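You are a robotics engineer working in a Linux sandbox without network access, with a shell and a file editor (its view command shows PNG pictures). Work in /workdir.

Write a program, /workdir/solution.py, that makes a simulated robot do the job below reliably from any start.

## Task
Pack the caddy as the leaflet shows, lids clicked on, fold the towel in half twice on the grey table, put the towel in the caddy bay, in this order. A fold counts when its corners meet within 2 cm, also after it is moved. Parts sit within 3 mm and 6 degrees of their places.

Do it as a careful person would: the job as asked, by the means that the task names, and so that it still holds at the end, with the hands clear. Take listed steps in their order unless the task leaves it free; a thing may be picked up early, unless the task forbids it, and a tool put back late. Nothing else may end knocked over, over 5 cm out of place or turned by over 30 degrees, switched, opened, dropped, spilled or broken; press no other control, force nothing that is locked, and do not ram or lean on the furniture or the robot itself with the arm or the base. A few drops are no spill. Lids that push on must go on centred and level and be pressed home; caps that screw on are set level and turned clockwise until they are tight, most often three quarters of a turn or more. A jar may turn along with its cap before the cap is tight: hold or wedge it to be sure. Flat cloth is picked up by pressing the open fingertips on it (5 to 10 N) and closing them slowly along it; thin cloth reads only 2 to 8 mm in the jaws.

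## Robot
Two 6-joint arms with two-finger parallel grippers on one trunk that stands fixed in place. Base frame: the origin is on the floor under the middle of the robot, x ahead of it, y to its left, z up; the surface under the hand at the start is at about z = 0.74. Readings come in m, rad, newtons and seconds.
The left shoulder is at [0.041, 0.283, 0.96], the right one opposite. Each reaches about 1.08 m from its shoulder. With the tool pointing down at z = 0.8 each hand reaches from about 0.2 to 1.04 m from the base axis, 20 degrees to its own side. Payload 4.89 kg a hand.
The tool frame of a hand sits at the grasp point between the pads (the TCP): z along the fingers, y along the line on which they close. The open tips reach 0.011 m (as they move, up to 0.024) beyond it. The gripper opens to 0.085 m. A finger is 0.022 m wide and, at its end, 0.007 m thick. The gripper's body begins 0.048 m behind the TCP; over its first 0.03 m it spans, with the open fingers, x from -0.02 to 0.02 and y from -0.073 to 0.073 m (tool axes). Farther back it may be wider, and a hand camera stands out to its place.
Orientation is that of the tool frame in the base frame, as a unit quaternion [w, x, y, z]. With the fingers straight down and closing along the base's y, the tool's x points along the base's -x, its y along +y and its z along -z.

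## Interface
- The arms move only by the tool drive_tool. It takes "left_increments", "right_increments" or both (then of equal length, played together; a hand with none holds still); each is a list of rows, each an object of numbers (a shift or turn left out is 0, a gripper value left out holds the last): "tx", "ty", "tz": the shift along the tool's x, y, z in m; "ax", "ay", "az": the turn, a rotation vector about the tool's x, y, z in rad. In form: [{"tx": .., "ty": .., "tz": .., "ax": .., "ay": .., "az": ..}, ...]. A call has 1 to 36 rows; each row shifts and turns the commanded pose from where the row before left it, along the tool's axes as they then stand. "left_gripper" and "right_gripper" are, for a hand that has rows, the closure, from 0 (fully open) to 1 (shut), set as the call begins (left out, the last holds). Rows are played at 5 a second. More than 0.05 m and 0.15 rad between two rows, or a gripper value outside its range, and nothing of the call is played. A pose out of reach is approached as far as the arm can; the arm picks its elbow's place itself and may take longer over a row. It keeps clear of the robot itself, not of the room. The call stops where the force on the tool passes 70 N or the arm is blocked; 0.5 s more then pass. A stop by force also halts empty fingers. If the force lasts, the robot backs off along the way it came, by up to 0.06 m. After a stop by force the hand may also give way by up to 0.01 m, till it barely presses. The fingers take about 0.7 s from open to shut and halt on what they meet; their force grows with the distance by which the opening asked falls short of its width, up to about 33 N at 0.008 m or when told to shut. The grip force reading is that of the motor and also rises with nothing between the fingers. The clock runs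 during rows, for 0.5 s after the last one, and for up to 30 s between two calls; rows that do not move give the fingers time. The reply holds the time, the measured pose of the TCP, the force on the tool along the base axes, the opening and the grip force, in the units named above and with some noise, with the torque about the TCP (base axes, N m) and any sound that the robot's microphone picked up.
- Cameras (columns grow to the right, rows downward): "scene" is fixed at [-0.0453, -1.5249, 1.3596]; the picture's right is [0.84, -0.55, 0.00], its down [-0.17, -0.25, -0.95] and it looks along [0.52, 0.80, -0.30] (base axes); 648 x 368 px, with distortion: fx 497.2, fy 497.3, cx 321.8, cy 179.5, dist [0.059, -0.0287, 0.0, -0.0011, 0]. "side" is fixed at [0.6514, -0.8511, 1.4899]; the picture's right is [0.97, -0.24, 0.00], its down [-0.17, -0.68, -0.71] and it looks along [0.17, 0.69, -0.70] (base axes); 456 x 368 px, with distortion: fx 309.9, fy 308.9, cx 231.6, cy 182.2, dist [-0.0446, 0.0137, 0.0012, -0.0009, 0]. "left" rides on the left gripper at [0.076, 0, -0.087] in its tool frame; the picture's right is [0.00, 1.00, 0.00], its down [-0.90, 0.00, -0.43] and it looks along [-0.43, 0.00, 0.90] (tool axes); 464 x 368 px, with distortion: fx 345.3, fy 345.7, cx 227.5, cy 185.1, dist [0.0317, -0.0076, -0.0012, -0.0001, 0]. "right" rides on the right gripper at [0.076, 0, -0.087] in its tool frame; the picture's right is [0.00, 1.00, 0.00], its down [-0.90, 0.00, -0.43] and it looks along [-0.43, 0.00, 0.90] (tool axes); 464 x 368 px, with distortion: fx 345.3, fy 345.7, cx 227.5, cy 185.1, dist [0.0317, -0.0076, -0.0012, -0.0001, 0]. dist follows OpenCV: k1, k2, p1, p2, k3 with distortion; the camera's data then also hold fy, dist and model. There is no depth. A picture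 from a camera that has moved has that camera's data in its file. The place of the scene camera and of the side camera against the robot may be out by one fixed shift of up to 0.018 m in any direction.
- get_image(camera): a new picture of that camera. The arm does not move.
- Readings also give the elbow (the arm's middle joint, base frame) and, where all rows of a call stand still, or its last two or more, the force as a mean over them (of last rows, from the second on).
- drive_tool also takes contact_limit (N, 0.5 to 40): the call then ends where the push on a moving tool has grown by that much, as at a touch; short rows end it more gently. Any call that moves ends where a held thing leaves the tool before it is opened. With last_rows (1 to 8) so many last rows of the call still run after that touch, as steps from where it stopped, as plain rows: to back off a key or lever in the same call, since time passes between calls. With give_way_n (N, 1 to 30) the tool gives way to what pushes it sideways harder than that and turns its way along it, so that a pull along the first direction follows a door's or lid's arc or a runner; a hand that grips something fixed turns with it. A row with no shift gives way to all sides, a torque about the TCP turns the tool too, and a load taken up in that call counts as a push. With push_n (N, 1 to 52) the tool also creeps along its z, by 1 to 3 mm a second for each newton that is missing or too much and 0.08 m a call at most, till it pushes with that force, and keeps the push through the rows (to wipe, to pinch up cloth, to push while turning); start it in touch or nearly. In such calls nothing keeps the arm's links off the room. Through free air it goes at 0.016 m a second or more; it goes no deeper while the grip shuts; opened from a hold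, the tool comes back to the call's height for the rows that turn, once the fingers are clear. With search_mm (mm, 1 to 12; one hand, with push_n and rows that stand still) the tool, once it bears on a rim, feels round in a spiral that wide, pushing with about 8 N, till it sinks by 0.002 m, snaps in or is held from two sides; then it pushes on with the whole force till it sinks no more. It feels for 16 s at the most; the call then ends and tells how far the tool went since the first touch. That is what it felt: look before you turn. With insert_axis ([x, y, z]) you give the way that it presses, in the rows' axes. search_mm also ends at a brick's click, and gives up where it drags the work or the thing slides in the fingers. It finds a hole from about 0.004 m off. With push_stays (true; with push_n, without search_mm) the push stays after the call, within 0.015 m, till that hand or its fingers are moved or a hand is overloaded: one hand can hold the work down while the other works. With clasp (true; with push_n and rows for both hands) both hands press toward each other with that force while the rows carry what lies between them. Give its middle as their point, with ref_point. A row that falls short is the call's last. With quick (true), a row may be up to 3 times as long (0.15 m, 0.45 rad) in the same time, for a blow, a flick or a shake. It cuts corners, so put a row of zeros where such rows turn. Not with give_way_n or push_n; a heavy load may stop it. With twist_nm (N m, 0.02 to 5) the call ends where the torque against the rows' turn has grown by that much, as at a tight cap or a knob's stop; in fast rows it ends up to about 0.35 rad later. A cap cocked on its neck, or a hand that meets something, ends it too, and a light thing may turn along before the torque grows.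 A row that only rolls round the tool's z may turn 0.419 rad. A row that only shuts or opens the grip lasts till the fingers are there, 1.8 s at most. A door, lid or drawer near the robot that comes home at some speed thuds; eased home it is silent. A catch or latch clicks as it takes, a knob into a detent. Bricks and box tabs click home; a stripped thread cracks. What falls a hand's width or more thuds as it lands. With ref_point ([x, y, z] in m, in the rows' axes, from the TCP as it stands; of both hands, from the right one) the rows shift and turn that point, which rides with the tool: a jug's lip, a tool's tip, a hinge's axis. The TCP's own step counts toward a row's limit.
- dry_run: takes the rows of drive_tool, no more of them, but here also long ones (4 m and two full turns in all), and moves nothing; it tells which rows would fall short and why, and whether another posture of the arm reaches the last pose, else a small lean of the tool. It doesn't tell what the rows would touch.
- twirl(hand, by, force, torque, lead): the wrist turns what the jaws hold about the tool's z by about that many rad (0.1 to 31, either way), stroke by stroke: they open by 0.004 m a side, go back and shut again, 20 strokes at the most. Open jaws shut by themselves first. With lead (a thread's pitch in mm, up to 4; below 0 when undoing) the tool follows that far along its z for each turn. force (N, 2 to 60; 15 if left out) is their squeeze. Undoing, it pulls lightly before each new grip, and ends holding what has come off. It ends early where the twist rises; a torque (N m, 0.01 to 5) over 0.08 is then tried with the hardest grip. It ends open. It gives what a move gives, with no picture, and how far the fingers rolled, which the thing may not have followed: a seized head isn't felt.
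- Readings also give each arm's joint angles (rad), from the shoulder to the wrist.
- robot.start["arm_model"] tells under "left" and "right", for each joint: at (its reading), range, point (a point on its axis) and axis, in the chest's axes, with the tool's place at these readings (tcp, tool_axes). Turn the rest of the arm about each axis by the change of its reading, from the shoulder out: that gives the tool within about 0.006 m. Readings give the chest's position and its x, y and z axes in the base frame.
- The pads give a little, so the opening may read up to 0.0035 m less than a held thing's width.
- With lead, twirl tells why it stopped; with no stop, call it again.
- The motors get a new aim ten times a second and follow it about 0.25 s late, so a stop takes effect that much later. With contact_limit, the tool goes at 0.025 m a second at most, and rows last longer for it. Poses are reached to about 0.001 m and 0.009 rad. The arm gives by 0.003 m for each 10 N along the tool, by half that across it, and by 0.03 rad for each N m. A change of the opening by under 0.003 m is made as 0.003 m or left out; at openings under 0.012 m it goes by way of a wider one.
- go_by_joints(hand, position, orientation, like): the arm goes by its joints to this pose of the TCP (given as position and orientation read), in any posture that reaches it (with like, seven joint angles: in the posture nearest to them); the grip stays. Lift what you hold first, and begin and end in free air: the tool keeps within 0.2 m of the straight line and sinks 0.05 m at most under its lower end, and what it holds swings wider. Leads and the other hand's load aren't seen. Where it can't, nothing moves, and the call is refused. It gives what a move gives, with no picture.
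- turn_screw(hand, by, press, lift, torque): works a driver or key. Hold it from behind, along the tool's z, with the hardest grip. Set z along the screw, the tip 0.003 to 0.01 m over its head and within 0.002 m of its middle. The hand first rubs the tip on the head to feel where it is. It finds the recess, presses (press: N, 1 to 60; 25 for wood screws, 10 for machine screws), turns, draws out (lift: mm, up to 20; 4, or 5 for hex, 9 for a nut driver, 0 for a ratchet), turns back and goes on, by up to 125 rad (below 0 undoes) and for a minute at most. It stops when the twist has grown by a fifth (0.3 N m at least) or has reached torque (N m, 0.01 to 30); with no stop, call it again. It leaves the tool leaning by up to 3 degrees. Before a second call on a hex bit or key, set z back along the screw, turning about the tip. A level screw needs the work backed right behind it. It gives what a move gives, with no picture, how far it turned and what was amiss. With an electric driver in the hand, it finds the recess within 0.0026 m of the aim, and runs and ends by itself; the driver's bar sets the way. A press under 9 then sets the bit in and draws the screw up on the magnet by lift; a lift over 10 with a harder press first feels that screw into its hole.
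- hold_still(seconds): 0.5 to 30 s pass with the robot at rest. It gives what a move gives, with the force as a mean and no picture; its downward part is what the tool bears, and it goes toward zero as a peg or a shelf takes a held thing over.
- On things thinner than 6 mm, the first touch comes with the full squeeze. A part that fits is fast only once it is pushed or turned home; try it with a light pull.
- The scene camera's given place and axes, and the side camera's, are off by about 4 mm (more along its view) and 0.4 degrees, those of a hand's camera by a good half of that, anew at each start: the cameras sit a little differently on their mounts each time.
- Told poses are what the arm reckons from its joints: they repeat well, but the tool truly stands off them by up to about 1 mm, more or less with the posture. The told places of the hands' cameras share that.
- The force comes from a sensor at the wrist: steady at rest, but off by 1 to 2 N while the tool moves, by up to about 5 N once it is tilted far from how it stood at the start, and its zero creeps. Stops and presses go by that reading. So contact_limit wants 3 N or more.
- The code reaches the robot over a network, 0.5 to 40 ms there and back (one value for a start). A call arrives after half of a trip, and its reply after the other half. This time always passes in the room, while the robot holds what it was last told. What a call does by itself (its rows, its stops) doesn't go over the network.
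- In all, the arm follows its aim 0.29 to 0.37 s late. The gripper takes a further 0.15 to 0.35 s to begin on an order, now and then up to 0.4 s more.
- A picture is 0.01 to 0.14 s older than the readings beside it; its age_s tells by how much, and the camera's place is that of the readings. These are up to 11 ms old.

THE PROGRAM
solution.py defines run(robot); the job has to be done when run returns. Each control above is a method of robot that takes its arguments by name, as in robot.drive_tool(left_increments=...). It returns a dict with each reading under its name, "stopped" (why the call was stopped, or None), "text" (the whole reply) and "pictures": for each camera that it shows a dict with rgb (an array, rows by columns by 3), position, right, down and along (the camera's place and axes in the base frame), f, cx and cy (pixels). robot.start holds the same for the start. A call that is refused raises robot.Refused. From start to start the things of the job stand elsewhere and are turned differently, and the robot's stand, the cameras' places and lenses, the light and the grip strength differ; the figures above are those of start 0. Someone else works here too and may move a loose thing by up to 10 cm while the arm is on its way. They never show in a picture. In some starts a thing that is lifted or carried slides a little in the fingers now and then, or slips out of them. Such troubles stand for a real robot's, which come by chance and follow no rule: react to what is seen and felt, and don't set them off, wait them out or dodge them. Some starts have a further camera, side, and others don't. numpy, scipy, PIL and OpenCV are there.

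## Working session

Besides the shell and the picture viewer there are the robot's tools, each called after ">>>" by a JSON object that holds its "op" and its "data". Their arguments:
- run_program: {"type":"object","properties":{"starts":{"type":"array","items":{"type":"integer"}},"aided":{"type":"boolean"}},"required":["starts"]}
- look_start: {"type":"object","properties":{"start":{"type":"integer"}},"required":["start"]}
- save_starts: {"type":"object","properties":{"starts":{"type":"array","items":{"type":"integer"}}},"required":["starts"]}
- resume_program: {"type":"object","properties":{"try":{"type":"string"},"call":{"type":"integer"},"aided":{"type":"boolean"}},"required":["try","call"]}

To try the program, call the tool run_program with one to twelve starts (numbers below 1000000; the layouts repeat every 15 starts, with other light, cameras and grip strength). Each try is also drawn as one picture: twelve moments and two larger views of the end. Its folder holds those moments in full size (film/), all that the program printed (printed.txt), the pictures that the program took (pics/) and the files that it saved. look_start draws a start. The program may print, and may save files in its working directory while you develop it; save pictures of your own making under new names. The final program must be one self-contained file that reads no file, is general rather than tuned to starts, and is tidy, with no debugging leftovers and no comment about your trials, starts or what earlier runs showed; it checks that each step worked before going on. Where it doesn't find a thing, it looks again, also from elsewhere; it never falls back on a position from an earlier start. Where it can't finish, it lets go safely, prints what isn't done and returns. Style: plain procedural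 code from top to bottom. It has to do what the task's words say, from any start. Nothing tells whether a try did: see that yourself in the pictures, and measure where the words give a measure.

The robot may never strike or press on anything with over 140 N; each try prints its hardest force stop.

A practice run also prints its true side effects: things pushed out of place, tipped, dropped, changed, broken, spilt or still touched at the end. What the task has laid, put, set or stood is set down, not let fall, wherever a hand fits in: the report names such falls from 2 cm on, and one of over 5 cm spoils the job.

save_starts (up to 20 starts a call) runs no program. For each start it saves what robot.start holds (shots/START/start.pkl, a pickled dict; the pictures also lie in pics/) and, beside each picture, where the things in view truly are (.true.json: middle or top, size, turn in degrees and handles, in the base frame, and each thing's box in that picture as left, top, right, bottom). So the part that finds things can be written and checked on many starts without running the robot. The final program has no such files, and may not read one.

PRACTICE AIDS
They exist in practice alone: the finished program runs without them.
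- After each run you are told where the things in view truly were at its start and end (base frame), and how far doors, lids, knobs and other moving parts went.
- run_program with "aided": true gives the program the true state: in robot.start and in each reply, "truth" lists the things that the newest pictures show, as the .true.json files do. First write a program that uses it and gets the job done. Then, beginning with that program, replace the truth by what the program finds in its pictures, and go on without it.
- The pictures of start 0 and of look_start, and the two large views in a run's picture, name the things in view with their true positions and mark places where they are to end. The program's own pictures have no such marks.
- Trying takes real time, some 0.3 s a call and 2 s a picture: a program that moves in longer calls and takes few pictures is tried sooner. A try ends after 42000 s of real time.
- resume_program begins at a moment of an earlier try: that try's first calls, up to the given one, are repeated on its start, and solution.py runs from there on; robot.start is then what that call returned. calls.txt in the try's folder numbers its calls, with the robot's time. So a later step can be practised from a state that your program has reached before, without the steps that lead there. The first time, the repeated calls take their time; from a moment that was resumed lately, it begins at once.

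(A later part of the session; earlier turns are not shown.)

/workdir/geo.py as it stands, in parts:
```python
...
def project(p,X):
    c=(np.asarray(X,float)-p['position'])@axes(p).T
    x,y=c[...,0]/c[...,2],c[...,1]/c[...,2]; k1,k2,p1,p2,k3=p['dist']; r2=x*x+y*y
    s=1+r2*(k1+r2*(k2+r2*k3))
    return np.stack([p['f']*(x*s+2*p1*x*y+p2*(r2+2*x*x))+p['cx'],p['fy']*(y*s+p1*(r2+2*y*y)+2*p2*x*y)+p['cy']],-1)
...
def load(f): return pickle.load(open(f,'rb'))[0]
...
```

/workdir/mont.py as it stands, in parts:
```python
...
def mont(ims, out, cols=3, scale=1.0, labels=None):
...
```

View /workdir/v/a.png

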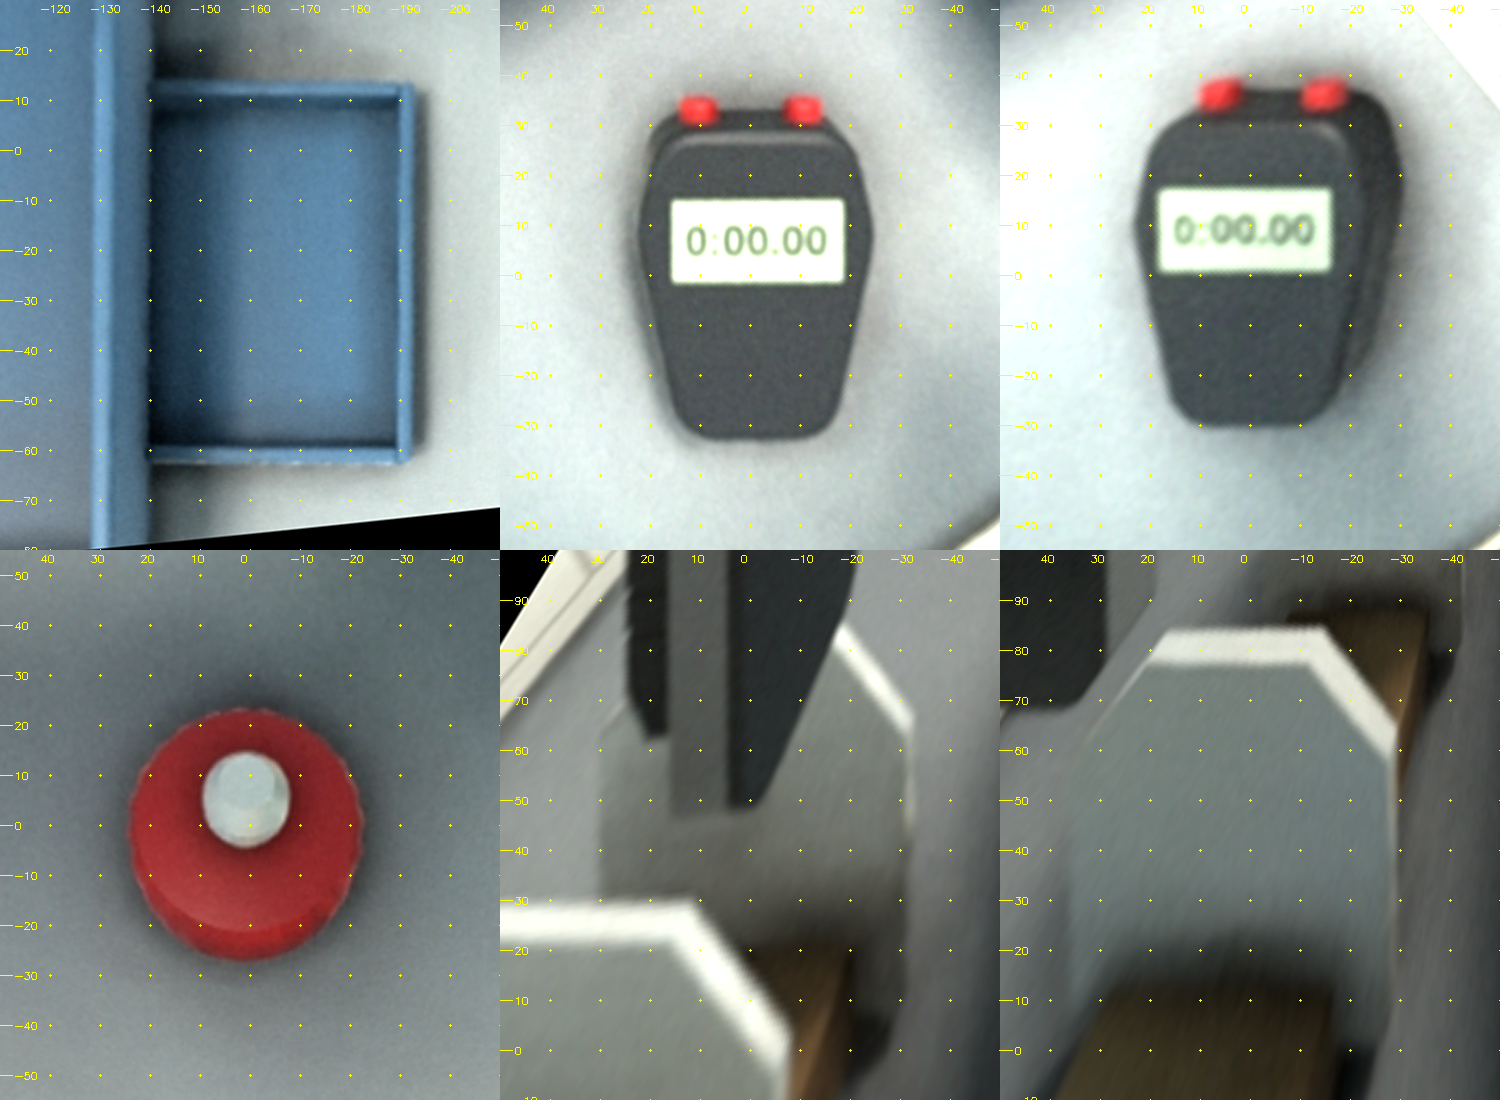

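View /workdir/v/b.png

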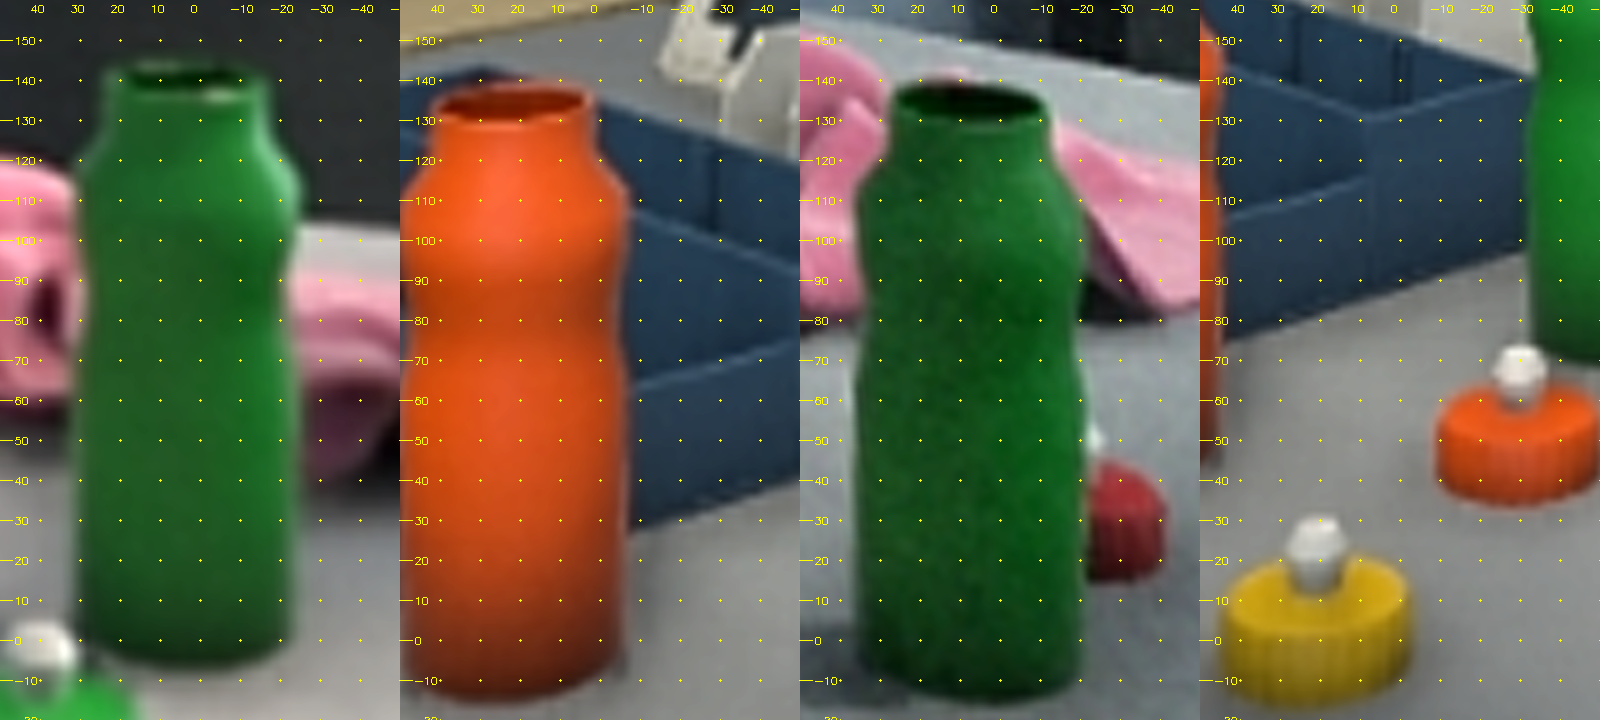

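>>> {"op": "save_starts", "data": {"starts": [15,16,17,18,19,20,21,22,23,24,25,26,27,28,29,30,31,32,33,34]}}

```text
shots/15: start.pkl, pics/000_scene.true.json, pics/000_right.true.json, pics/000_left.true.json, pics/000_side.true.json
shots/16: start.pkl, pics/000_scene.true.json, pics/000_right.true.json, pics/000_left.true.json, pics/000_side.true.json
shots/17: start.pkl, pics/000_scene.true.json, pics/000_right.true.json, pics/000_left.true.json, pics/000_side.true.json
shots/18: start.pkl, pics/000_scene.true.json, pics/000_right.true.json, pics/000_left.true.json, pics/000_side.true.json
shots/19: start.pkl, pics/000_scene.true.json, pics/000_right.true.json, pics/000_left.true.json, pics/000_side.true.json
shots/20: start.pkl, pics/000_scene.true.json, pics/000_right.true.json, pics/000_left.true.json, pics/000_side.true.json
shots/21: start.pkl, pics/000_scene.true.json, pics/000_right.true.json, pics/000_left.true.json, pics/000_side.true.json
shots/22: start.pkl, pics/000_scene.true.json, pics/000_right.true.json, pics/000_left.true.json, pics/000_side.true.json
shots/23: start.pkl, pics/000_scene.true.json, pics/000_right.true.json, pics/000_left.true.json, pics/000_side.true.json
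shots/24: start.pkl, pics/000_scene.true.json, pics/000_right.true.json, pics/000_left.true.json, pics/000_side.true.json
shots/25: start.pkl, pics/000_scene.true.json, pics/000_right.true.json, pics/000_left.true.json, pics/000_side.true.json
shots/26: start.pkl, pics/000_scene.true.json, pics/000_right.true.json, pics/000_left.true.json, pics/000_side.true.json
shots/27: start.pkl, pics/000_scene.true.json, pics/000_right.true.json, pics/000_left.true.json, pics/000_side.true.json
shots/28: start.pkl, pics/000_scene.true.json, pics/000_right.true.json, pics/000_left.true.json, pics/000_side.true.json
shots/29: start.pkl, pics/000_scene.true.json, pics/000_right.true.json, pics/000_left.true.json, pics/000_side.true.json
shots/30: start.pkl, pics/000_scene.true.json, pics/000_right.true.json, pics/000_left.true.json, pics/000_side.true.json
shots/31: start.pkl, pics/000_scene.true.json, pics/000_right.true.json, pics/000_left.true.json, pics/000_side.true.json
shots/32: start.pkl, pics/000_scene.true.json, pics/000_right.true.json, pics/000_left.true.json, pics/000_side.true.json
shots/33: start.pkl, pics/000_scene.true.json, pics/000_right.true.json, pics/000_left.true.json, pics/000_side.true.json
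shots/34: start.pkl, pics/000_scene.true.json, pics/000_right.true.json, pics/000_left.true.json, pics/000_side.true.json
```

```bash
cd /workdir
python3 - <<'E'
from geo import *; import json
np.set_printoptions(precision=2,suppress=True,linewidth=220)
def hsv(c):
    c=np.array(c,np.float32).reshape(1,1,3)/255; h=cv2.cvtColor(c,cv2.COLOR_RGB2HSV)[0,0]; return '%3.0f/%.2f/%.2f'%tuple(h)
for s in range(35):
    st=pickle.load(open(f'shots/{s}/start.pkl','rb')); T=json.load(open(f'shots/{s}/pics/000_scene.true.json'))['things']
    for cam in('left','right'):
        p=st['pictures'][cam]; im=cv2.blur(p['rgb'],(3,3))
        def at(X):
            uv=project(p,X).round().astype(int); ok=(uv[:,0]>2)&(uv[:,0]<461)&(uv[:,1]>2)&(uv[:,1]<365)&((uv[:,1]<230)|(abs(uv[:,0]-228)<110))
            return np.median(im[uv[ok,1],uv[ok,0]],0) if ok.mean()>.6 else None
        g=np.array([[x,y,.74] for x in np.arange(.62,1,.01) for y in np.arange(-.7,.35,.01)]); uv=project(p,g).round().astype(int)
        ok=(uv[:,0]>2)&(uv[:,0]<461)&(uv[:,1]>2)&(uv[:,1]<230); px=im[uv[ok,1],uv[ok,0]].astype(float)
        if len(px)<50: continue
        sat=1-px.min(1)/px.max(1); w=np.median(px[sat<=np.percentile(sat,25)],0); k=128/w
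        o=f'{s:2d}{cam[0]} tab {w.astype(int)}'
        a=np.arange(12)*.52
        for t in T:
            c=None
            if t['name']=='bottle lid': c=at(np.array(t['centre'])+np.c_[.018*np.cos(a),.018*np.sin(a),0*a])
            if t['name']=='towel': c=at(np.array(t['centre'])+np.c_[.04*np.cos(a),.04*np.sin(a),0*a])
            if t['name']=='caddy bay': c=at(np.array(t['top'])+np.c_[.04*np.cos(a),.04*np.sin(a),0*a])
            if c is not None: o+=' '+t['name'][:1]+hsv(c*k)
        if s%2==0 or s>28: print(o)
E
```

```text
 0l tab [108 111 110] b359/0.75/0.66 t344/0.49/0.66
 0r tab [133 138 135] c209/0.41/0.43
 2l tab [103 107 107] b360/0.68/0.51 b 17/0.80/0.80
 2r tab [143 147 146] b 14/0.77/0.81 c209/0.43/0.38
 4l tab [ 92  97 102] b 45/0.88/0.80 t345/0.49/0.53
 4r tab [122 125 127] b360/0.68/0.70 b 15/0.79/0.81 c209/0.44/0.41
 6l tab [88 92 95] b359/0.71/0.60 b130/0.73/0.46 t344/0.47/0.63
 6r tab [129 134 137] c209/0.43/0.43
 8l tab [102 104 103] t346/0.50/0.64
 8r tab [116 122 122] c210/0.43/0.49
10l tab [142 148 154] t344/0.49/0.38
12l tab [110 114 119] b359/0.70/0.63 b 46/0.86/0.66 t343/0.47/0.61
12r tab [155 153 152] c209/0.44/0.41
14l tab [108 109 110] b359/0.68/0.72 b130/0.71/0.50 t343/0.47/0.66
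14r tab [131 141 142] c210/0.37/0.48
16l tab [116 119 122] t343/0.48/0.62
16r tab [121 126 131] b359/0.71/0.68 c210/0.47/0.39
18l tab [102 104 106] b 15/0.81/0.84 t343/0.48/0.53
18r tab [142 141 143] b 46/0.79/0.78 b126/0.59/0.47 c210/0.46/0.35
20l tab [ 94 102 108] b359/0.71/0.67 t345/0.50/0.53
20r tab [125 137 143] b 44/0.77/0.75 c209/0.48/0.37
22l tab [115 123 128] b129/0.66/0.47 t343/0.48/0.73
22r tab [ 97 107 112] b  0/0.66/0.73 c209/0.43/0.43
24l tab [112 113 119] b359/0.70/0.56 b 44/0.81/0.76 b 16/0.81/0.84 t344/0.51/0.52
24r tab [123 119 124] c209/0.46/0.40
26l tab [114 121 128] b130/0.79/0.43 t343/0.49/0.53
26r tab [144 154 169] b 46/0.82/0.75 c208/0.48/0.36
28l tab [111 113 111] b127/0.75/0.51 t345/0.50/0.51
28r tab [189 191 186] c209/0.45/0.38
29l tab [145 147 146] b129/0.60/0.49
29r tab [104 103 103] b 44/0.79/1.02 c208/0.36/0.56
30l tab [74 74 73] b  0/0.76/0.71 t348/0.51/0.83
30r tab [94 90 85] c211/0.40/0.56
31l tab [113 121 126] b359/0.76/0.72
31r tab [116 122 125] b  0/0.68/0.71 b 17/0.83/0.82 c208/0.46/0.39
32l tab [ 99 101 101] b359/0.74/0.59
32r tab [112 111 108] b 16/0.75/1.06 c210/0.45/0.48
33l tab [112 118 121] t346/0.47/0.63
33r tab [133 139 141] b 47/0.79/0.81 b126/0.59/0.50 c209/0.48/0.36
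34l tab [119 118 122] b 46/0.86/0.80 t342/0.49/0.46
34r tab [81 79 79] b359/0.75/0.66 c212/0.51/0.34
```

```bash
cd /workdir; cat > src/a_head.py <<'E'
"""Pack the training caddy, fold the towel in half twice and lay it in the caddy's bay.

Lengths are in metres and angles in radians.
A place is (x, y, heading) on the table.
A pose of a hand is (x, y, z, lean x, lean y, yaw): the tool points down, is turned by the yaw
and is then swung by the lean, a level vector that points where the fingertips swing to.
"""
import cv2
import numpy as np
from scipy.optimize import least_squares
from scipy.spatial.transform import Rotation

TABLE = 0.74
HANDS = ("left", "right")
DEGREE = np.pi / 180

# The arms and grippers.
PAN_AXIS = {"left": np.array([0.06, 0.42, 0.96]), "right": np.array([0.06, -0.42, 0.96])}
INWARD = {"left": -0.134, "right": 0.134}
ARM, WRIST, TOOL = 0.817, 0.1, 0.242
FULL_OPENING = 0.085
POINTING_DOWN = np.diag([-1.0, 1.0, -1.0])

# The caddy, from the middle of its bay: x toward the bottle row, y to the left.
CADDY_FLOOR = TABLE + 0.004
ROW_X, ROW_TOP, PITCH = 0.1295, TABLE + 0.06, 0.068
POCKET = (-0.026, -0.164)
BAY_TOP = TABLE + 0.04

# The parts.
DIVIDER_HEIGHT, DIVIDER_GRIP = 0.076, 0.024
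BOTTLE_HEIGHT, NECK = 0.14, 0.041
LID_WIDTH, LID_HEIGHT, SPOUT, SPOUT_TOP = 0.047, 0.017, 0.016, 0.034
WATCH_LENGTH, WATCH_WIDTH, WATCH_HEIGHT = 0.06, 0.048, 0.02
COLOURS = ("red", "yellow", "green", "orange")

# Hue (degrees), its tolerance, and the least and most saturation.
PAINT = {"red": (358, 8, 0.58, 1.0), "orange": (16, 9, 0.62, 1.0), "yellow": (45, 13, 0.6, 1.0),
         "green": (128, 30, 0.4, 1.0), "blue": (210, 22, 0.27, 1.0), "pink": (343, 20, 0.2, 0.8),
         "brown": (31, 12, 0.35, 0.8)}

state = {}


class Trouble(Exception):
    """A step did not go as meant."""


# ---------------------------------------------------------------- geometry

def heading(angle):
    return np.array([np.cos(angle), np.sin(angle)])


def bearing(vector):
    return np.arctan2(vector[1], vector[0])


def wrapped(angle, period=2 * np.pi):
    return (angle + period / 2) % period - period / 2


def length(vector):
    return np.linalg.norm(vector, axis=-1)


def unit(vector):
    return vector / np.maximum(length(vector), 1e-12)[..., None]


def placed(place, points):
    """Points of a thing's own frame in the base frame; heights stay as they are."""
    points = np.array(points, float)
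    c, s = heading(place[2])
    points[..., :2] = points[..., :2] @ np.array([[c, s], [-s, c]]) + place[:2]
    return points


def pose_at(point, yaw=0.0, tilt=0.0):
    """The pose with the TCP at a point and the fingertips swung away from the hand's camera."""
    return np.array([*point, *(tilt * heading(yaw)), yaw], float)


def swing(lean):
    return Rotation.from_rotvec([lean[1], -lean[0], 0.0]).as_matrix()


def tool_axes(pose):
    return swing(pose[3:5]) @ Rotation.from_rotvec([0.0, 0.0, pose[5]]).as_matrix() @ POINTING_DOWN


def shifted(pose, shift):
    return pose + np.array([*shift, 0.0, 0.0, 0.0])


def raised(pose, by):
    return shifted(pose, (0.0, 0.0, by))


def at_height(pose, z):
    return raised(pose, z - pose[2])


def backed(pose, by):
    return shifted(pose, -by * tool_axes(pose)[:, 2])


def tip_reach(opening):
    """How far the fingertips stand beyond the TCP."""
    return np.sqrt(0.057 ** 2 - (opening / 2 - 0.005) ** 2) - 0.0325


def tips_at(point, yaw, tilt, opening):
    """The pose that has the middle between the fingertips at a point."""
    return backed(pose_at(point, yaw, tilt), tip_reach(opening))


def spare_reach(hand, pose):
    """How much of the arm's length is left over at a pose; below zero it can't be reached."""
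    axes = tool_axes(pose)
    wrist = pose[:3] - TOOL * axes[:, 2] - PAN_AXIS[hand]
    pan = bearing(wrist) - np.arcsin(INWARD[hand] / length(wrist[:2]))
    across = np.array([*heading(pan + np.pi / 2), 0.0])
    outward = unit(np.cross(axes[:, 2], across))
    if -axes[:, 0] @ outward < np.cos(165 * DEGREE):
        return -1.0
    return ARM - length(wrist - WRIST * outward - INWARD[hand] * across)


def within_reach(hand, pose, spare=0.012):
    """The pose, drawn toward the shoulder as far as the arm needs it."""
    inward = -unit(pose[:2] - PAN_AXIS[hand][:2])
    for _ in range(150):
        if spare_reach(hand, pose) >= spare:
            break
        pose = shifted(pose, (*(0.003 * inward), 0.0))
    return pose


E
cat > src/b_motion.py <<'E'
# ---------------------------------------------------------------- moving

def reading(hand, name):
    return np.array(state["reply"][f"{hand}_{name}"], float)


def pose_of(hand):
    w, x, y, z = reading(hand, "orientation")
    axes = Rotation.from_quat([x, y, z, w]).as_matrix()
    lean = unit(axes[:2, 2]) * np.arctan2(length(axes[:2, 2]), -axes[2, 2])
    return np.array([*reading(hand, "position"), *lean, bearing(-(swing(lean).T @ axes)[:, 0])])


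def tips_of(hand):
    return backed(pose_of(hand), -tip_reach(reading(hand, "opening")))[:3]


def row_between(first, second):
    axes = tool_axes(first)
    turn = Rotation.from_matrix(axes.T @ tool_axes(second)).as_rotvec()
    values = [*(axes.T @ (second[:3] - first[:3])), *turn]
    return {name: float(value) for name, value in zip(("tx", "ty", "tz", "ax", "ay", "az"), values)}


def drive(rows, openings, **options):
    """Play rows for one hand or both; True if they all ran."""
    for hand, opening in openings.items():
        options[hand + "_gripper"] = float(np.clip(1 - opening / FULL_OPENING, 0.0, 1.0))
    for first in range(0, len(next(iter(rows.values()))), 36):
        part = {hand + "_increments": rows[hand][first:first + 36] for hand in rows}
        state["reply"] = state["robot"].drive_tool(**part, **options)
        state["heard"] += [line for line in state["reply"]["text"].splitlines() if "click" in line]
        if state["reply"]["stopped"]:
            return False
    return True


def follow(paths, step=0.045, rest=0, openings=None, **options):
    """Take each hand through its poses, in step with the other; True if nothing stopped them."""
    now = {hand: pose_of(hand) for hand in paths}
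    rows = {hand: [] for hand in paths}
    for goals in zip(*paths.values()):
        changes = {hand: goal - now[hand] for hand, goal in zip(paths, goals)}
        count = 1
        for change in changes.values():
            turn = np.hypot(length(change[3:5]), change[5])
            count = max(count, int(np.ceil(max(length(change[:3]) / step, turn / 0.135))))
        for hand, change in changes.items():
            poses = [now[hand] + change * k / count for k in range(count + 1)]
            rows[hand] += [row_between(a, b) for a, b in zip(poses, poses[1:])]
            now[hand] = poses[-1]
    rows = {hand: rows[hand] + [{"tx": 0.0}] * rest for hand in rows}
    return drive(rows, openings or {}, **options)


def move_hands(paths, **options):
    """Go through free air and make sure that the hands got there."""
    if not follow(paths, **options):
        raise Trouble("a move was stopped: " + str(state["reply"]["stopped"]))
    for hand, path in paths.items():
        if length(pose_of(hand)[:3] - path[-1][:3]) > 0.02:
            raise Trouble(f"the {hand} hand fell short of its goal")


def move(hand, *poses, opening=None, **options):
    move_hands({hand: poses}, openings={} if opening is None else {hand: opening}, **options)


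def settle(hand, pose):
    """Take out what is left between the hand and a pose close by."""
    for _ in range(3):
        if length(pose_of(hand)[:2] - pose[:2]) < 0.00025:
            break
        move(hand, pose, rest=1)


def feel(hand, pose, limit=5.0, step=0.004):
    """Go slowly toward a pose; True if the hand met something on the way."""
    return not follow({hand: [pose]}, step=step, contact_limit=limit)


def wait(hands, count, opening=None, **options):
    openings = {} if opening is None else {hand: opening for hand in hands}
    return drive({hand: [{"tx": 0.0}] * count for hand in hands}, openings, **options)


def set_jaws(hand, opening):
    wait([hand], 1, opening)
    return float(reading(hand, "opening"))


E
cat > src/c_vision.py <<'E'
# ---------------------------------------------------------------- seeing

def make_view(picture, hand, pose, opening):
    """A picture without distortion or colour cast, with its camera and what the fingers hide."""
    lens = np.array([[picture["f"], 0, picture["cx"]], [0, picture.get("fy", picture["f"]), picture["cy"]],
                     [0, 0, 1.0]])
    size = picture["rgb"].shape[1::-1]
    maps = cv2.initUndistortRectifyMap(lens, np.array(picture.get("dist", np.zeros(5)), float), None, lens,
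                                       size, cv2.CV_32FC1)
    rgb = cv2.remap(picture["rgb"].astype(np.float32), *maps, cv2.INTER_CUBIC, borderMode=cv2.BORDER_REPLICATE)
    view = {"hand": hand, "lens": lens, "size": size, "position": np.array(picture["position"], float),
            "axes": np.array([picture["right"], picture["down"], picture["along"]], float)}
    view["clear"] = np.zeros(size[::-1], np.uint8)
    view["clear"][3:-3, 3:-3] = 1
    for side in (-1, 1):
        finger = [(x * half, side * (opening / 2 + y), tip_reach(opening) + z) for x in (-1, 1)
                  for half, y, z in ((0.013, -0.003, 0.003), (0.013, 0.011, 0.003), (0.016, 0.03, -0.03),
                                     (0.022, 0.07, -0.06), (0.016, -0.006, -0.06))]
        corners = project(view, pose[:3] + np.array(finger) @ tool_axes(pose).T)
        cv2.fillConvexPoly(view["clear"], cv2.convexHull(corners.astype(np.int32)), 0)
    if hand not in state["white"]:
        pixels = cv2.blur(rgb, (5, 5))[view["clear"] > 0]
        top = pixels.max(1)
        grey = np.median(pixels[(pixels.min(1) > 0.78 * top) & (top > 50) & (top < 235)], axis=0)
        state["white"][hand] = (grey / grey.mean()).astype(np.float32)
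    view["rgb"] = np.maximum(rgb, 0) / state["white"][hand]
    view["grey"] = view["rgb"].mean(2)
    view["hsv"] = cv2.cvtColor(cv2.GaussianBlur(view["rgb"], (0, 0), 0.8), cv2.COLOR_RGB2HSV)
    return view


def look(hand):
    picture = state["robot"].get_image(camera=hand)["pictures"][hand]
    return make_view(picture, hand, pose_of(hand), float(reading(hand, "opening")))


def camera(view):
    """Position and axes of the view's camera, put right by what is known of its mount."""
    mount = state["mount"][view["hand"]]
    return view["position"] + mount[:3] @ view["axes"], Rotation.from_rotvec(mount[3:]).as_matrix() @ view["axes"]


def project(view, points):
    position, axes = camera(view)
    seen = (np.asarray(points, float) - position) @ (view["lens"] @ axes).T
    return seen[..., :2] / np.maximum(seen[..., 2:], 0.01)


def on_level(view, pixels, z):
    """Where the lines of sight through pixels meet the level plane at height z."""
    position, axes = camera(view)
    pixels = np.asarray(pixels, float)
    sight = np.concatenate([pixels, np.ones_like(pixels[..., :1])], -1) @ np.linalg.inv(view["lens"] @ axes).T
    return (position + sight * (z - position[2]) / np.minimum(sight[..., 2:], -1e-6))[..., :2]


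def sample(image, pixels):
    pixels = np.asarray(pixels, np.float32)
    flat = pixels.reshape(-1, pixels.shape[-2], 2)
    values = cv2.remap(image.astype(np.float32), flat[..., 0], flat[..., 1], cv2.INTER_LINEAR)
    return values.reshape(pixels.shape[:-1] + image.shape[2:])


def plan_grid(middle, half_x, half_y, cell):
    """Table points as a picture: x grows with the row and y with the column."""
    xs, ys = (np.arange(-half, half, cell) for half in (half_x, half_y))
    return np.stack(np.meshgrid(xs + middle[0], ys + middle[1], indexing="ij"), -1)


def plan_view(view, image, grid, z):
    return sample(image, project(view, np.dstack([grid, np.full(grid.shape[:2], z)])))


def painted(view, colour):
    hue, tolerance, least, most = PAINT[colour]
    h, s, v = cv2.split(view["hsv"])
    return ((np.abs(wrapped(h - hue, 360)) < tolerance) & (s > least) & (s <= most) & (v > 14)
            & (view["clear"] > 0)).astype(np.uint8)


def tint(view, colour):
    """How much of a colour each pixel has, in a measure that mixes evenly across a blurred edge."""
    pure = cv2.cvtColor(np.array([[[PAINT[colour][0], 1, 1]]], np.float32), cv2.COLOR_HSV2RGB)[0, 0]
    return view["rgb"] @ unit(pure - pure.mean())


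def blobs(mask, least):
    """The pixels (column, row) of each patch of a mask, the largest first."""
    count, labels, stats, _ = cv2.connectedComponentsWithStats(mask.astype(np.uint8))
    order = sorted(range(1, count), key=lambda k: -stats[k, cv2.CC_STAT_AREA])
    return [np.argwhere(labels == k)[:, ::-1] for k in order if stats[k, cv2.CC_STAT_AREA] >= least]


def disc_mean(image, radius):
    reach = int(np.ceil(radius))
    disc = (np.hypot(*np.mgrid[-reach:reach + 1, -reach:reach + 1]) <= radius).astype(np.float32)
    return cv2.filter2D(image.astype(np.float32), -1, disc / disc.sum(), borderType=cv2.BORDER_CONSTANT)


# A shape is a list of convex parts; each part is given by the closed loops that span it.

def loop(corners, spacing):
    corners = np.array(corners, float)
    return np.concatenate([np.linspace(a, b, max(1, int(length(b - a) / spacing)), endpoint=False)
                           for a, b in zip(corners, np.roll(corners, -1, 0))])


def box_part(x0, x1, y0, y1, heights, spacing):
    return [loop([(x0, y0, z), (x1, y0, z), (x1, y1, z), (x0, y1, z)], spacing) for z in heights]


def round_shape(profile):
    angles = np.arange(60) * np.pi / 30
    rings = [np.c_[radius * heading(angles).T, np.full(60, z)] for radius, z in profile]
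    return [[a, b] for a, b in zip(rings, rings[1:])]


def caddy_shape():
    return [box_part(-0.097, 0.1, -0.1375, 0.1375, (TABLE, BAY_TOP), 0.005),
            box_part(0.094, 0.165, -0.1375, 0.1375, (TABLE, ROW_TOP), 0.005),
            box_part(-0.063, 0.013, -0.1935, -0.135, (TABLE, TABLE + 0.012), 0.005)]


def bottle_shape(foot):
    profile = [(0.028, z) for z in np.arange(0.003, 0.065, 0.01)]
    profile += [(0.027, 0.072), (0.025, 0.087), (0.027, 0.102), (0.028, 0.112), (NECK / 2, 0.124),
                (NECK / 2, 0.132), (NECK / 2, BOTTLE_HEIGHT)]
    return round_shape([(radius, foot + z) for radius, z in profile])


def lid_shape(foot):
    return round_shape([(LID_WIDTH / 2, foot), (LID_WIDTH / 2, foot + LID_HEIGHT - 0.001)])


def display_shape(foot):
    return [box_part(0.0, 0.017, -0.0175, 0.0175, [foot + WATCH_HEIGHT], 0.001)]


def divider_shape(foot):
    """The bright upper edge of a divider: its top and the two bevels."""
    edge = [(-0.0315, 0.058), (-0.0155, DIVIDER_HEIGHT), (0.0155, DIVIDER_HEIGHT), (0.0315, 0.058)]
    return [[loop([(x0, -0.0015, foot + z0), (x1, -0.0015, foot + z1), (x1, 0.0015, foot + z1),
                   (x0, 0.0015, foot + z0)], 0.0007)] for (x0, z0), (x1, z1) in zip(edge, edge[1:])]


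def outline(view, shape, place):
    """The points of a shape on its outline in a view, and the outward direction there."""
    fine = 3
    filled = np.zeros((view["size"][1] * fine, view["size"][0] * fine), np.uint8)
    points, ahead = [], []
    for part in shape:
        corners = (project(view, placed(place, np.concatenate(part))) + 0.5) * fine - 0.5
        cv2.fillConvexPoly(filled, cv2.convexHull(np.round(corners * 16).astype(np.int32)), 1, shift=4)
        for ring in part:
            points.append((ring + np.roll(ring, -1, 0)) / 2)
            ahead.append(np.roll(ring, -1, 0))
    points, ahead = np.concatenate(points), np.concatenate(ahead)
    pixels = project(view, placed(place, points))
    normals = unit(project(view, placed(place, ahead)) - pixels)[:, ::-1] * [1, -1]
    outer, inner = (sample(filled, (pixels + way * 0.7 * normals + 0.5) * fine - 0.5) > 0.5 for way in (1, -1))
    normals[outer] *= -1
    keep = (outer != inner) & (sample(view["clear"], pixels) > 0.99)
    return points[keep], pixels[keep], normals[keep]


def find_edges(view, colour, pixels, normals, search):
    """How far out along each normal the thing ends, in pixels; not a number where that isn't seen.

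    The thing is known by its colour or, with none given, by being lighter than what is around it.
    """
    steps = np.arange(-search - 2, search + 2.01, 0.5)
    lines = pixels[:, None] + steps[:, None] * normals[:, None]
    profile = sample(cv2.GaussianBlur(tint(view, colour) if colour else view["grey"], (0, 0), 0.7), lines)
    fall = (profile[:, :-2] - profile[:, 2:]) * (sample(view["clear"], lines)[:, 1:-1] > 0.99)
    if colour:
        mask = painted(view, colour)
        inside, outside = (sample(mask, lines[:, 1:-1] + way * 2.5 * normals[:, None]) for way in (-1, 1))
        allowed = (inside > 0.5) & (outside < 0.5)
    else:
        allowed = np.ones(fall.shape, bool)
    allowed[:, :2] = allowed[:, -2:] = False
    rows = np.arange(len(pixels))
    best = np.clip(np.argmax(fall * allowed, 1), 1, fall.shape[1] - 2)
    before, peak, after = (fall[rows, best + k] for k in (-1, 0, 1))
    offsets = steps[best + 1] + 0.25 * (after - before) / np.maximum(2 * peak - before - after, 1e-6)
    good = allowed[rows, best] & (peak >= np.maximum(before, after)) & (peak > (1.5 if colour else 5.0))
    return np.where(good, offsets, np.nan)


def fit(views, shape, colour, place, searches=(12, 5, 2.5), free="xyh"):
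    """Fit a shape's outline to the edges in views.

    What may change: x, y, the heading (h), the height (z) and the mount of the views' camera (m).
    Gives the place, the change of height and the share of the outline that lies on an edge.
    """
    hand = views[0]["hand"]
    values = np.array([*place, 0.0, *state["mount"][hand]])
    chosen = np.array([name in free for name in "xyhzmmmmmm"])
    expected = np.array([0.05, 0.05, 0.3, 0.02, 0.003, 0.003, 0.003, 0.006, 0.006, 0.006])
    centre = np.array([*place, 0.0, *np.zeros(6)])
    share = 0.0

    def misses(trial, marks):
        values[chosen] = trial
        state["mount"][hand] = values[4:].copy()
        return np.concatenate([((project(view, placed(values, points + [0, 0, values[3]])) - edges) * normals).sum(1)
                               for view, points, edges, normals in marks] + [((values - centre) / expected)[chosen]])

    for search in searches:
        marks, total = [], 0
        lifted = [[ring + [0, 0, values[3]] for ring in part] for part in shape]
        for view in views:
            points, pixels, normals = outline(view, lifted, values)
            if len(points) < 10:
                continue
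            offsets = find_edges(view, colour, pixels, normals, search)
            seen = ~np.isnan(offsets)
            total += len(points)
            marks.append((view, points[seen] - [0, 0, values[3]], (pixels + offsets[:, None] * normals)[seen],
                          normals[seen]))
        if sum(len(mark[1]) for mark in marks) < 12:
            return values[:3], values[3], 0.0
        best = least_squares(misses, values[chosen], args=(marks,), loss="cauchy", f_scale=search / 4,
                             x_scale=expected[chosen], max_nfev=25).x
        share = np.sum(np.abs(misses(best, marks)[:-chosen.sum()]) < 1.5) / total
    return values[:3], values[3], share


# ---------------------------------------------------------------- finding the things

def table_grid(cell):
    return plan_grid((0.87, -0.12), 0.3, 0.78, cell)


def find_caddy(view):
    grid = table_grid(0.003)
    blue = plan_view(view, painted(view, "blue"), grid, TABLE + 0.03) > 0.5
    blue = cv2.morphologyEx(blue.astype(np.uint8), cv2.MORPH_CLOSE, np.ones((5, 5), np.uint8))
    for patch in blobs(cv2.morphologyEx(blue, cv2.MORPH_OPEN, np.ones((33, 33), np.uint8)), 4000):
        middle, _, angle = cv2.minAreaRect(grid[patch[:, 1], patch[:, 0]].astype(np.float32))
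        angle = wrapped(angle * DEGREE, np.pi / 2)
        place, _, share = fit([view], caddy_shape(), "blue", (*(middle - 0.038 * heading(angle)), angle),
                              (20, 12, 5, 2.5))
        if share > 0.55:
            return place
    return None


def find_round(views, kind, colour, foot=TABLE):
    """The place of the bottle or the lid of a colour, outside the caddy's bottle row."""
    cell = 0.003
    grid = table_grid(cell)
    inside, seen, around = np.zeros((3, *grid.shape[:2]))
    for view in views:
        mask = painted(view, colour)
        for z in ((0.015, 0.045, 0.075, 0.11, 0.135) if kind == "bottle" else (0.01,)):
            paint, clear = (plan_view(view, image, grid, foot + z) for image in (mask, view["clear"]))
            inside += disc_mean(paint, 0.022 / cell)
            seen += disc_mean(clear, 0.022 / cell)
            if kind == "lid":
                around += (25 * disc_mean(paint, 0.04 / cell) - 16 * disc_mean(paint, 0.032 / cell)) / 9
    score = (inside - 2 * around) / (seen + (1.0 if kind == "bottle" else 0.2))
    score[length(grid - placed(state["caddy"], (0.04, 0.0))) < 0.15] = 0
    shape = bottle_shape(foot) if kind == "bottle" else lid_shape(foot)
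    for _ in range(3):
        point = grid[np.unravel_index(np.argmax(score), score.shape)]
        if score.max() < 0.4:
            break
        score[length(grid - point) < 0.03] = 0
        for view in views:
            place, _, share = fit([view], shape, colour, (*point, 0.0), (8, 4, 2.5), "xy")
            if share > 0.55 and length(place[:2] - point) < 0.015:
                return place
    return None


def find_watch(view, foot=TABLE):
    """The stopwatch's place, heading toward its buttons: a light display in a black case."""
    grid = table_grid(0.0015)
    grey, clear = (plan_view(view, image, grid, foot + WATCH_HEIGHT) for image in (view["grey"], view["clear"]))
    red = plan_view(view, tint(view, "red"), grid, foot + WATCH_HEIGHT / 2)
    dark = cv2.morphologyEx(grey, cv2.MORPH_OPEN, cv2.getStructuringElement(cv2.MORPH_ELLIPSE, (15, 15)))
    found = []
    for patch in blobs((grey > 1.7 * dark + 12) & (clear > 0.99), 130):
        points = grid[patch[:, 1], patch[:, 0]]
        middle, sides, angle = cv2.minAreaRect(points.astype(np.float32))
        if not (0.028 < max(sides) < 0.042 and 0.011 < min(sides) < 0.024):
            continue
        angle = angle * DEGREE + (np.pi / 2 if sides[0] > sides[1] else 0.0)
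        redness = [np.max(red[length(grid - middle - 0.023 * heading(way) - side * heading(way + np.pi / 2)) < 0.006])
                   for way in (angle, angle + np.pi) for side in (-0.0105, 0.0105)]
        ends = np.reshape(redness, (2, 2)).mean(1)
        angle += np.pi * np.argmax(ends)
        place, _, share = fit([view], display_shape(foot), None, (*(middle - 0.0085 * heading(angle)), wrapped(angle)),
                              (4, 2.5))
        if share > 0.7 and ends.max() > ends.min() + 4:
            found.append((ends.max() - ends.min(), place))
    return max(found, key=lambda item: item[0])[1] if found else None


def find_dividers(view):
    """The places of the dividers in their rack: thin light edges beside brown wood."""
    coarse = table_grid(0.003)
    wood = disc_mean(plan_view(view, painted(view, "brown"), coarse, TABLE + 0.02), 5)
    cell, found = 0.001, []
    for _ in range(4):
        middle = coarse[np.unravel_index(np.argmax(wood), wood.shape)]
        if wood.max() < 0.3 or found:
            break
        wood[length(coarse - middle) < 0.1] = 0
        grid = plan_grid(middle, 0.05, 0.085, cell)
        grey = plan_view(view, view["grey"] * view["clear"], grid, CADDY_FLOOR + DIVIDER_HEIGHT)
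        offsets = np.moveaxis(np.mgrid[-16:17, -16:17], 0, -1) * cell
        angles = np.arange(-30, 31, 5) * DEGREE
        ridges = []
        for angle in angles:
            along, across = offsets @ heading(angle), offsets @ heading(angle + np.pi / 2)
            bars = [((np.abs(along) < 0.0145) & (np.abs(across - side) < 0.0011)).astype(np.float32)
                    for side in (0.0, -0.004, 0.004)]
            middle_bar, *flanks = (cv2.filter2D(grey, -1, bar / bar.sum()) for bar in bars)
            ridges.append(middle_bar / (np.maximum(*flanks) + 10))
        ridges = np.array(ridges)
        for _ in range(3):
            k, row, column = np.unravel_index(np.argmax(ridges), ridges.shape)
            if ridges[k, row, column] < 1.04:
                break
            ridges[:, np.abs((grid - grid[row, column]) @ heading(angles[k] + np.pi / 2)) < 0.02] = 0
            place, _, share = fit([view], divider_shape(CADDY_FLOOR), None, (*grid[row, column], angles[k]),
                                  (5, 3, 2, 1.5))
            if share > 0.5:
                found.append(place)
    return sorted(found, key=lambda place: place[1])


def read_leaflet(view):
    """The colours of the four round bottle tops in the leaflet's plan, from the robot's left."""
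    blue = painted(view, "blue") | (view["grey"] < 0.45 * np.percentile(view["grey"], 90))
    spots = []
    for colour in COLOURS:
        hue, tolerance = PAINT[colour][:2]
        h, s, _ = cv2.split(view["hsv"])
        for patch in blobs((np.abs(wrapped(h - hue, 360)) < tolerance + 2) & (s > 0.45) & (view["clear"] > 0), 50):
            middle, radius = cv2.minEnclosingCircle(patch.astype(np.float32))
            ring = np.array(middle) + (1.2 * radius + 1) * heading(np.arange(24) * np.pi / 12).T
            if len(patch) > 0.55 * np.pi * radius ** 2 and sample(blue, ring).mean() > 0.5:
                spots.append((colour, np.array(middle), radius))
    for _, middle, radius in spots:
        row = [(on_level(view, pixel, TABLE)[1], colour) for colour, pixel, _ in spots
               if length(pixel - middle) < 9.5 * radius and abs(pixel[1] - middle[1]) < 1.5 * radius]
        if sorted(colour for _, colour in row) == sorted(COLOURS):
            return [colour for _, colour in sorted(row, reverse=True)]
    return None


E
cat > t_vis.py <<'E'
import pickle,glob,time,sys,json
src=''.join(open(f).read() for f in ['src/a_head.py','src/b_motion.py','src/c_vision.py']); exec(src)
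np.set_printoptions(precision=4,suppress=True,linewidth=200)
def reset(): state.update(white={},mount={h:np.zeros(6) for h in HANDS},heard=[])
def lv(f,hand):
    p,t,r=pickle.load(open(f,'rb')); state['reply']=r
    return make_view(p,hand,pose_of(hand),float(reading(hand,'opening'))),t
def draw(view,shape,place,im=None,k=2):
    if im is None: im=cv2.resize(np.clip(view['rgb'][:,:,::-1]*(0.75+0.5*view['clear'][...,None]),0,255).astype(np.uint8),None,fx=k,fy=k,interpolation=cv2.INTER_CUBIC)
    if place is not None:
        for p in outline(view,shape,place)[1]: cv2.circle(im,tuple(np.round(((p+.5)*k-.5)).astype(int).tolist()),0,(255,0,255),-1)
    return im
if __name__=='__main__':
    from mont import mont
    ims=[]
    for s in (1,6,8,11):
        reset(); R,t=lv(f'runs/003_start{s}/surveyR.pkl','right'); L,_=lv(f'runs/003_start{s}/surveyL.pkl','left')
        T=lambda n:[x for x in t if x['name']==n]
        t0=time.time(); c=state['caddy']=find_caddy(R); print(s,'caddy',c,np.degrees(c[2]),T('caddy bay')[0]['top'],T('caddy bay')[0]['yaw']+90,time.time()-t0)
        im=draw(R,caddy_shape(),c); il=draw(L,None,None)
        for kind,n in(('bottle','sports bottle'),('lid','bottle lid')):
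            for col,x in zip(('red','yellow','green','orange'),[0]*4):
                p=find_round([R,L],kind,col)
                print('  ',kind,col,p, None if p is None else min(length(p[:2]-x['centre'][:2]) for x in T(n)))
                sh=bottle_shape(TABLE) if kind=='bottle' else lid_shape(TABLE); draw(R,sh,p,im); draw(L,sh,p,il)
        w=find_watch(R); print('  watch',w,T('black stopwatch')[0]['centre'],T('black stopwatch')[0]['yaw']+90,w is not None and np.degrees(w[2])); draw(R,display_shape(TABLE),w,im)
        d=find_dividers(R); print('  div',np.array(d).tolist(),time.time()-t0)
        for p in d: draw(R,divider_shape(CADDY_FLOOR),p,im)
        print('  ',read_leaflet(R))
        ims+=[im,il]
    mont(ims[:4],'v/a.png',2)
    reset(); lv('runs/002_start0/cad0.pkl','right')
    print(read_leaflet(lv('runs/002_start0/leaf0.pkl','right')[0]))
    for n in ('div0','div1','cad0','cad3'): print(n,np.array(find_dividers(lv(f'runs/002_start0/{n}.pkl','right')[0])).round(4).tolist())
E
python3 t_vis.py
```

```text
1 caddy [ 0.7271 -0.4145 -0.0712] -4.0778875717855145 [0.73, -0.416, 0.744] -4.0 0.08270454406738281
   bottle red [1.0616 0.0436 0.    ] 0.006577429789767783
   bottle yellow [ 1.0107 -0.2958  0.    ] 0.00545260010659566
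   bottle green [0.7518 0.0218 0.    ] 0.003174578390208688
   bottle orange [ 0.9635 -0.0284  0.    ] 0.005702122430601788
   lid red [ 0.6837 -0.1782  0.    ] 0.004414200644432588
   lid yellow [ 0.8626 -0.1341  0.    ] 0.005429519913532964
   lid green [ 0.7697 -0.0782  0.    ] 0.005373465204080964
   lid orange [ 0.8249 -0.2194  0.    ] 0.005102883634927307
  watch [ 0.9859 -0.5608  2.6515] [0.991, -0.564, 0.75] 151.0 151.9217104292651
  div [[0.9449317134367737, -0.4436146878784062, 0.007480922241349587], [0.9176411724228417, -0.4100519864250116, 0.10899179795525746], [0.9252289565967242, -0.3748427840754406, 0.1755901774379521]] 2.4628372192382812
   ['red', 'yellow', 'green', 'orange']
6 caddy [ 0.7389 -0.3219 -0.0669] -3.8307470347129 [0.74, -0.318, 0.744] -4.0 0.0648946762084961
   bottle red [1.0088 0.0689 0.    ] 0.00335188352195266
   bottle yellow [ 0.9147 -0.0941  0.    ] 0.002186598547707011
   bottle green None None
   bottle orange [0.6873 0.0103 0.    ] 0.0010088231371164218
   lid red [0.7234 0.1136 0.    ] 0.000750560224152807
   lid yellow [ 0.7924 -0.1215  0.    ] 0.004578579574545319
   lid green [ 0.7741 -0.0147  0.    ] 0.0011191143545543432
   lid orange [ 0.6757 -0.091   0.    ] 0.004001477588497125
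  watch [ 0.9527 -0.5921  1.5292] [0.953, -0.59, 0.75] 87.0 87.61384351695197
  div [[0.9338371818608338, -0.3522210268253449, 0.19603356887219683], [0.9357584017007975, -0.31660373930738844, 0.2490578946730111], [0.9343551521771318, -0.28164778814487385, 0.30518343042081497]] 2.4602468013763428
   None
8 caddy [ 0.728  -0.3915 -0.0724] -4.1496030016619105 [0.726, -0.389, 0.744] -4.0 0.07218170166015625
   bottle red None None
   bottle yellow [ 0.7809 -0.1696  0.    ] 0.00273526823879716
   bottle green None None
   bottle orange [0.812  0.0456 0.    ] 0.0031151276589774977
   lid red [ 1.029  -0.0096  0.    ] 0.003941945501497278
   lid yellow [ 0.9144 -0.075   0.    ] 0.0026431349099974477
   lid green [ 0.714 -0.09   0.   ] 0.0028211138553693557
   lid orange [ 0.6585 -0.2009  0.    ] 0.003263514045731639
  watch [ 0.9729 -0.5814 -1.2004] [0.969, -0.577, 0.75] -69.0 -68.7773196778331
  div [[0.9460264670963806, -0.41250040468205196, 0.06817793927981164], [0.927470833802019, -0.3790624914182006, 0.17652336752844872]] 2.544625997543335
   None
11 caddy [ 0.7422 -0.3064  0.0322] 1.8427334046891115 [0.743, -0.307, 0.744] 2.0 0.0938105583190918
   bottle red [ 0.9778 -0.1096  0.    ] 0.002530254735204952
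   bottle yellow [0.6591 0.0516 0.    ] 0.0029297429974707114
   bottle green [0.8261 0.0452 0.    ] 0.004864758450770823
   bottle orange [0.9572 0.1185 0.    ] 0.005862916190831657
   lid red [0.8378 0.1795 0.    ] 0.004267339708748006
   lid yellow [ 0.7871 -0.0922  0.    ] 0.001955757337788319
   lid green [0.6897 0.1837 0.    ] 0.0032876124319987836
   lid orange [ 0.8774 -0.0533  0.    ] 0.0017471854043253753
  watch [ 0.8849 -0.5834  0.3314] [0.886, -0.586, 0.75] 19.0 18.989852335351042
  div [[1.0943648892829791, -0.37065116632631695, 0.09006191614571432], [1.120366897162526, -0.3434979875354973, 0.11758958642919438], [1.1087202016430255, -0.3207185894095932, 0.13058579663340675]] 2.3407115936279297
   None
['red', 'yellow', 'green', 'orange']
div0 [[0.9649, -0.3977, -0.0169], [0.9645, -0.3622, -0.0174]]
div1 [[0.9402, -0.3937, -0.199], [0.9673, -0.3605, -0.004], [0.94, -0.3274, 0.2027]]
cad0 [[0.9351, -0.3943, -0.1788], [0.9458, -0.3607, -0.0348], [0.9373, -0.3264, 0.0944]]
cad3 [[0.9631, -0.3979, -0.0257], [0.9363, -0.3597, -0.2052], [0.9569, -0.3267, -0.0121]]
```

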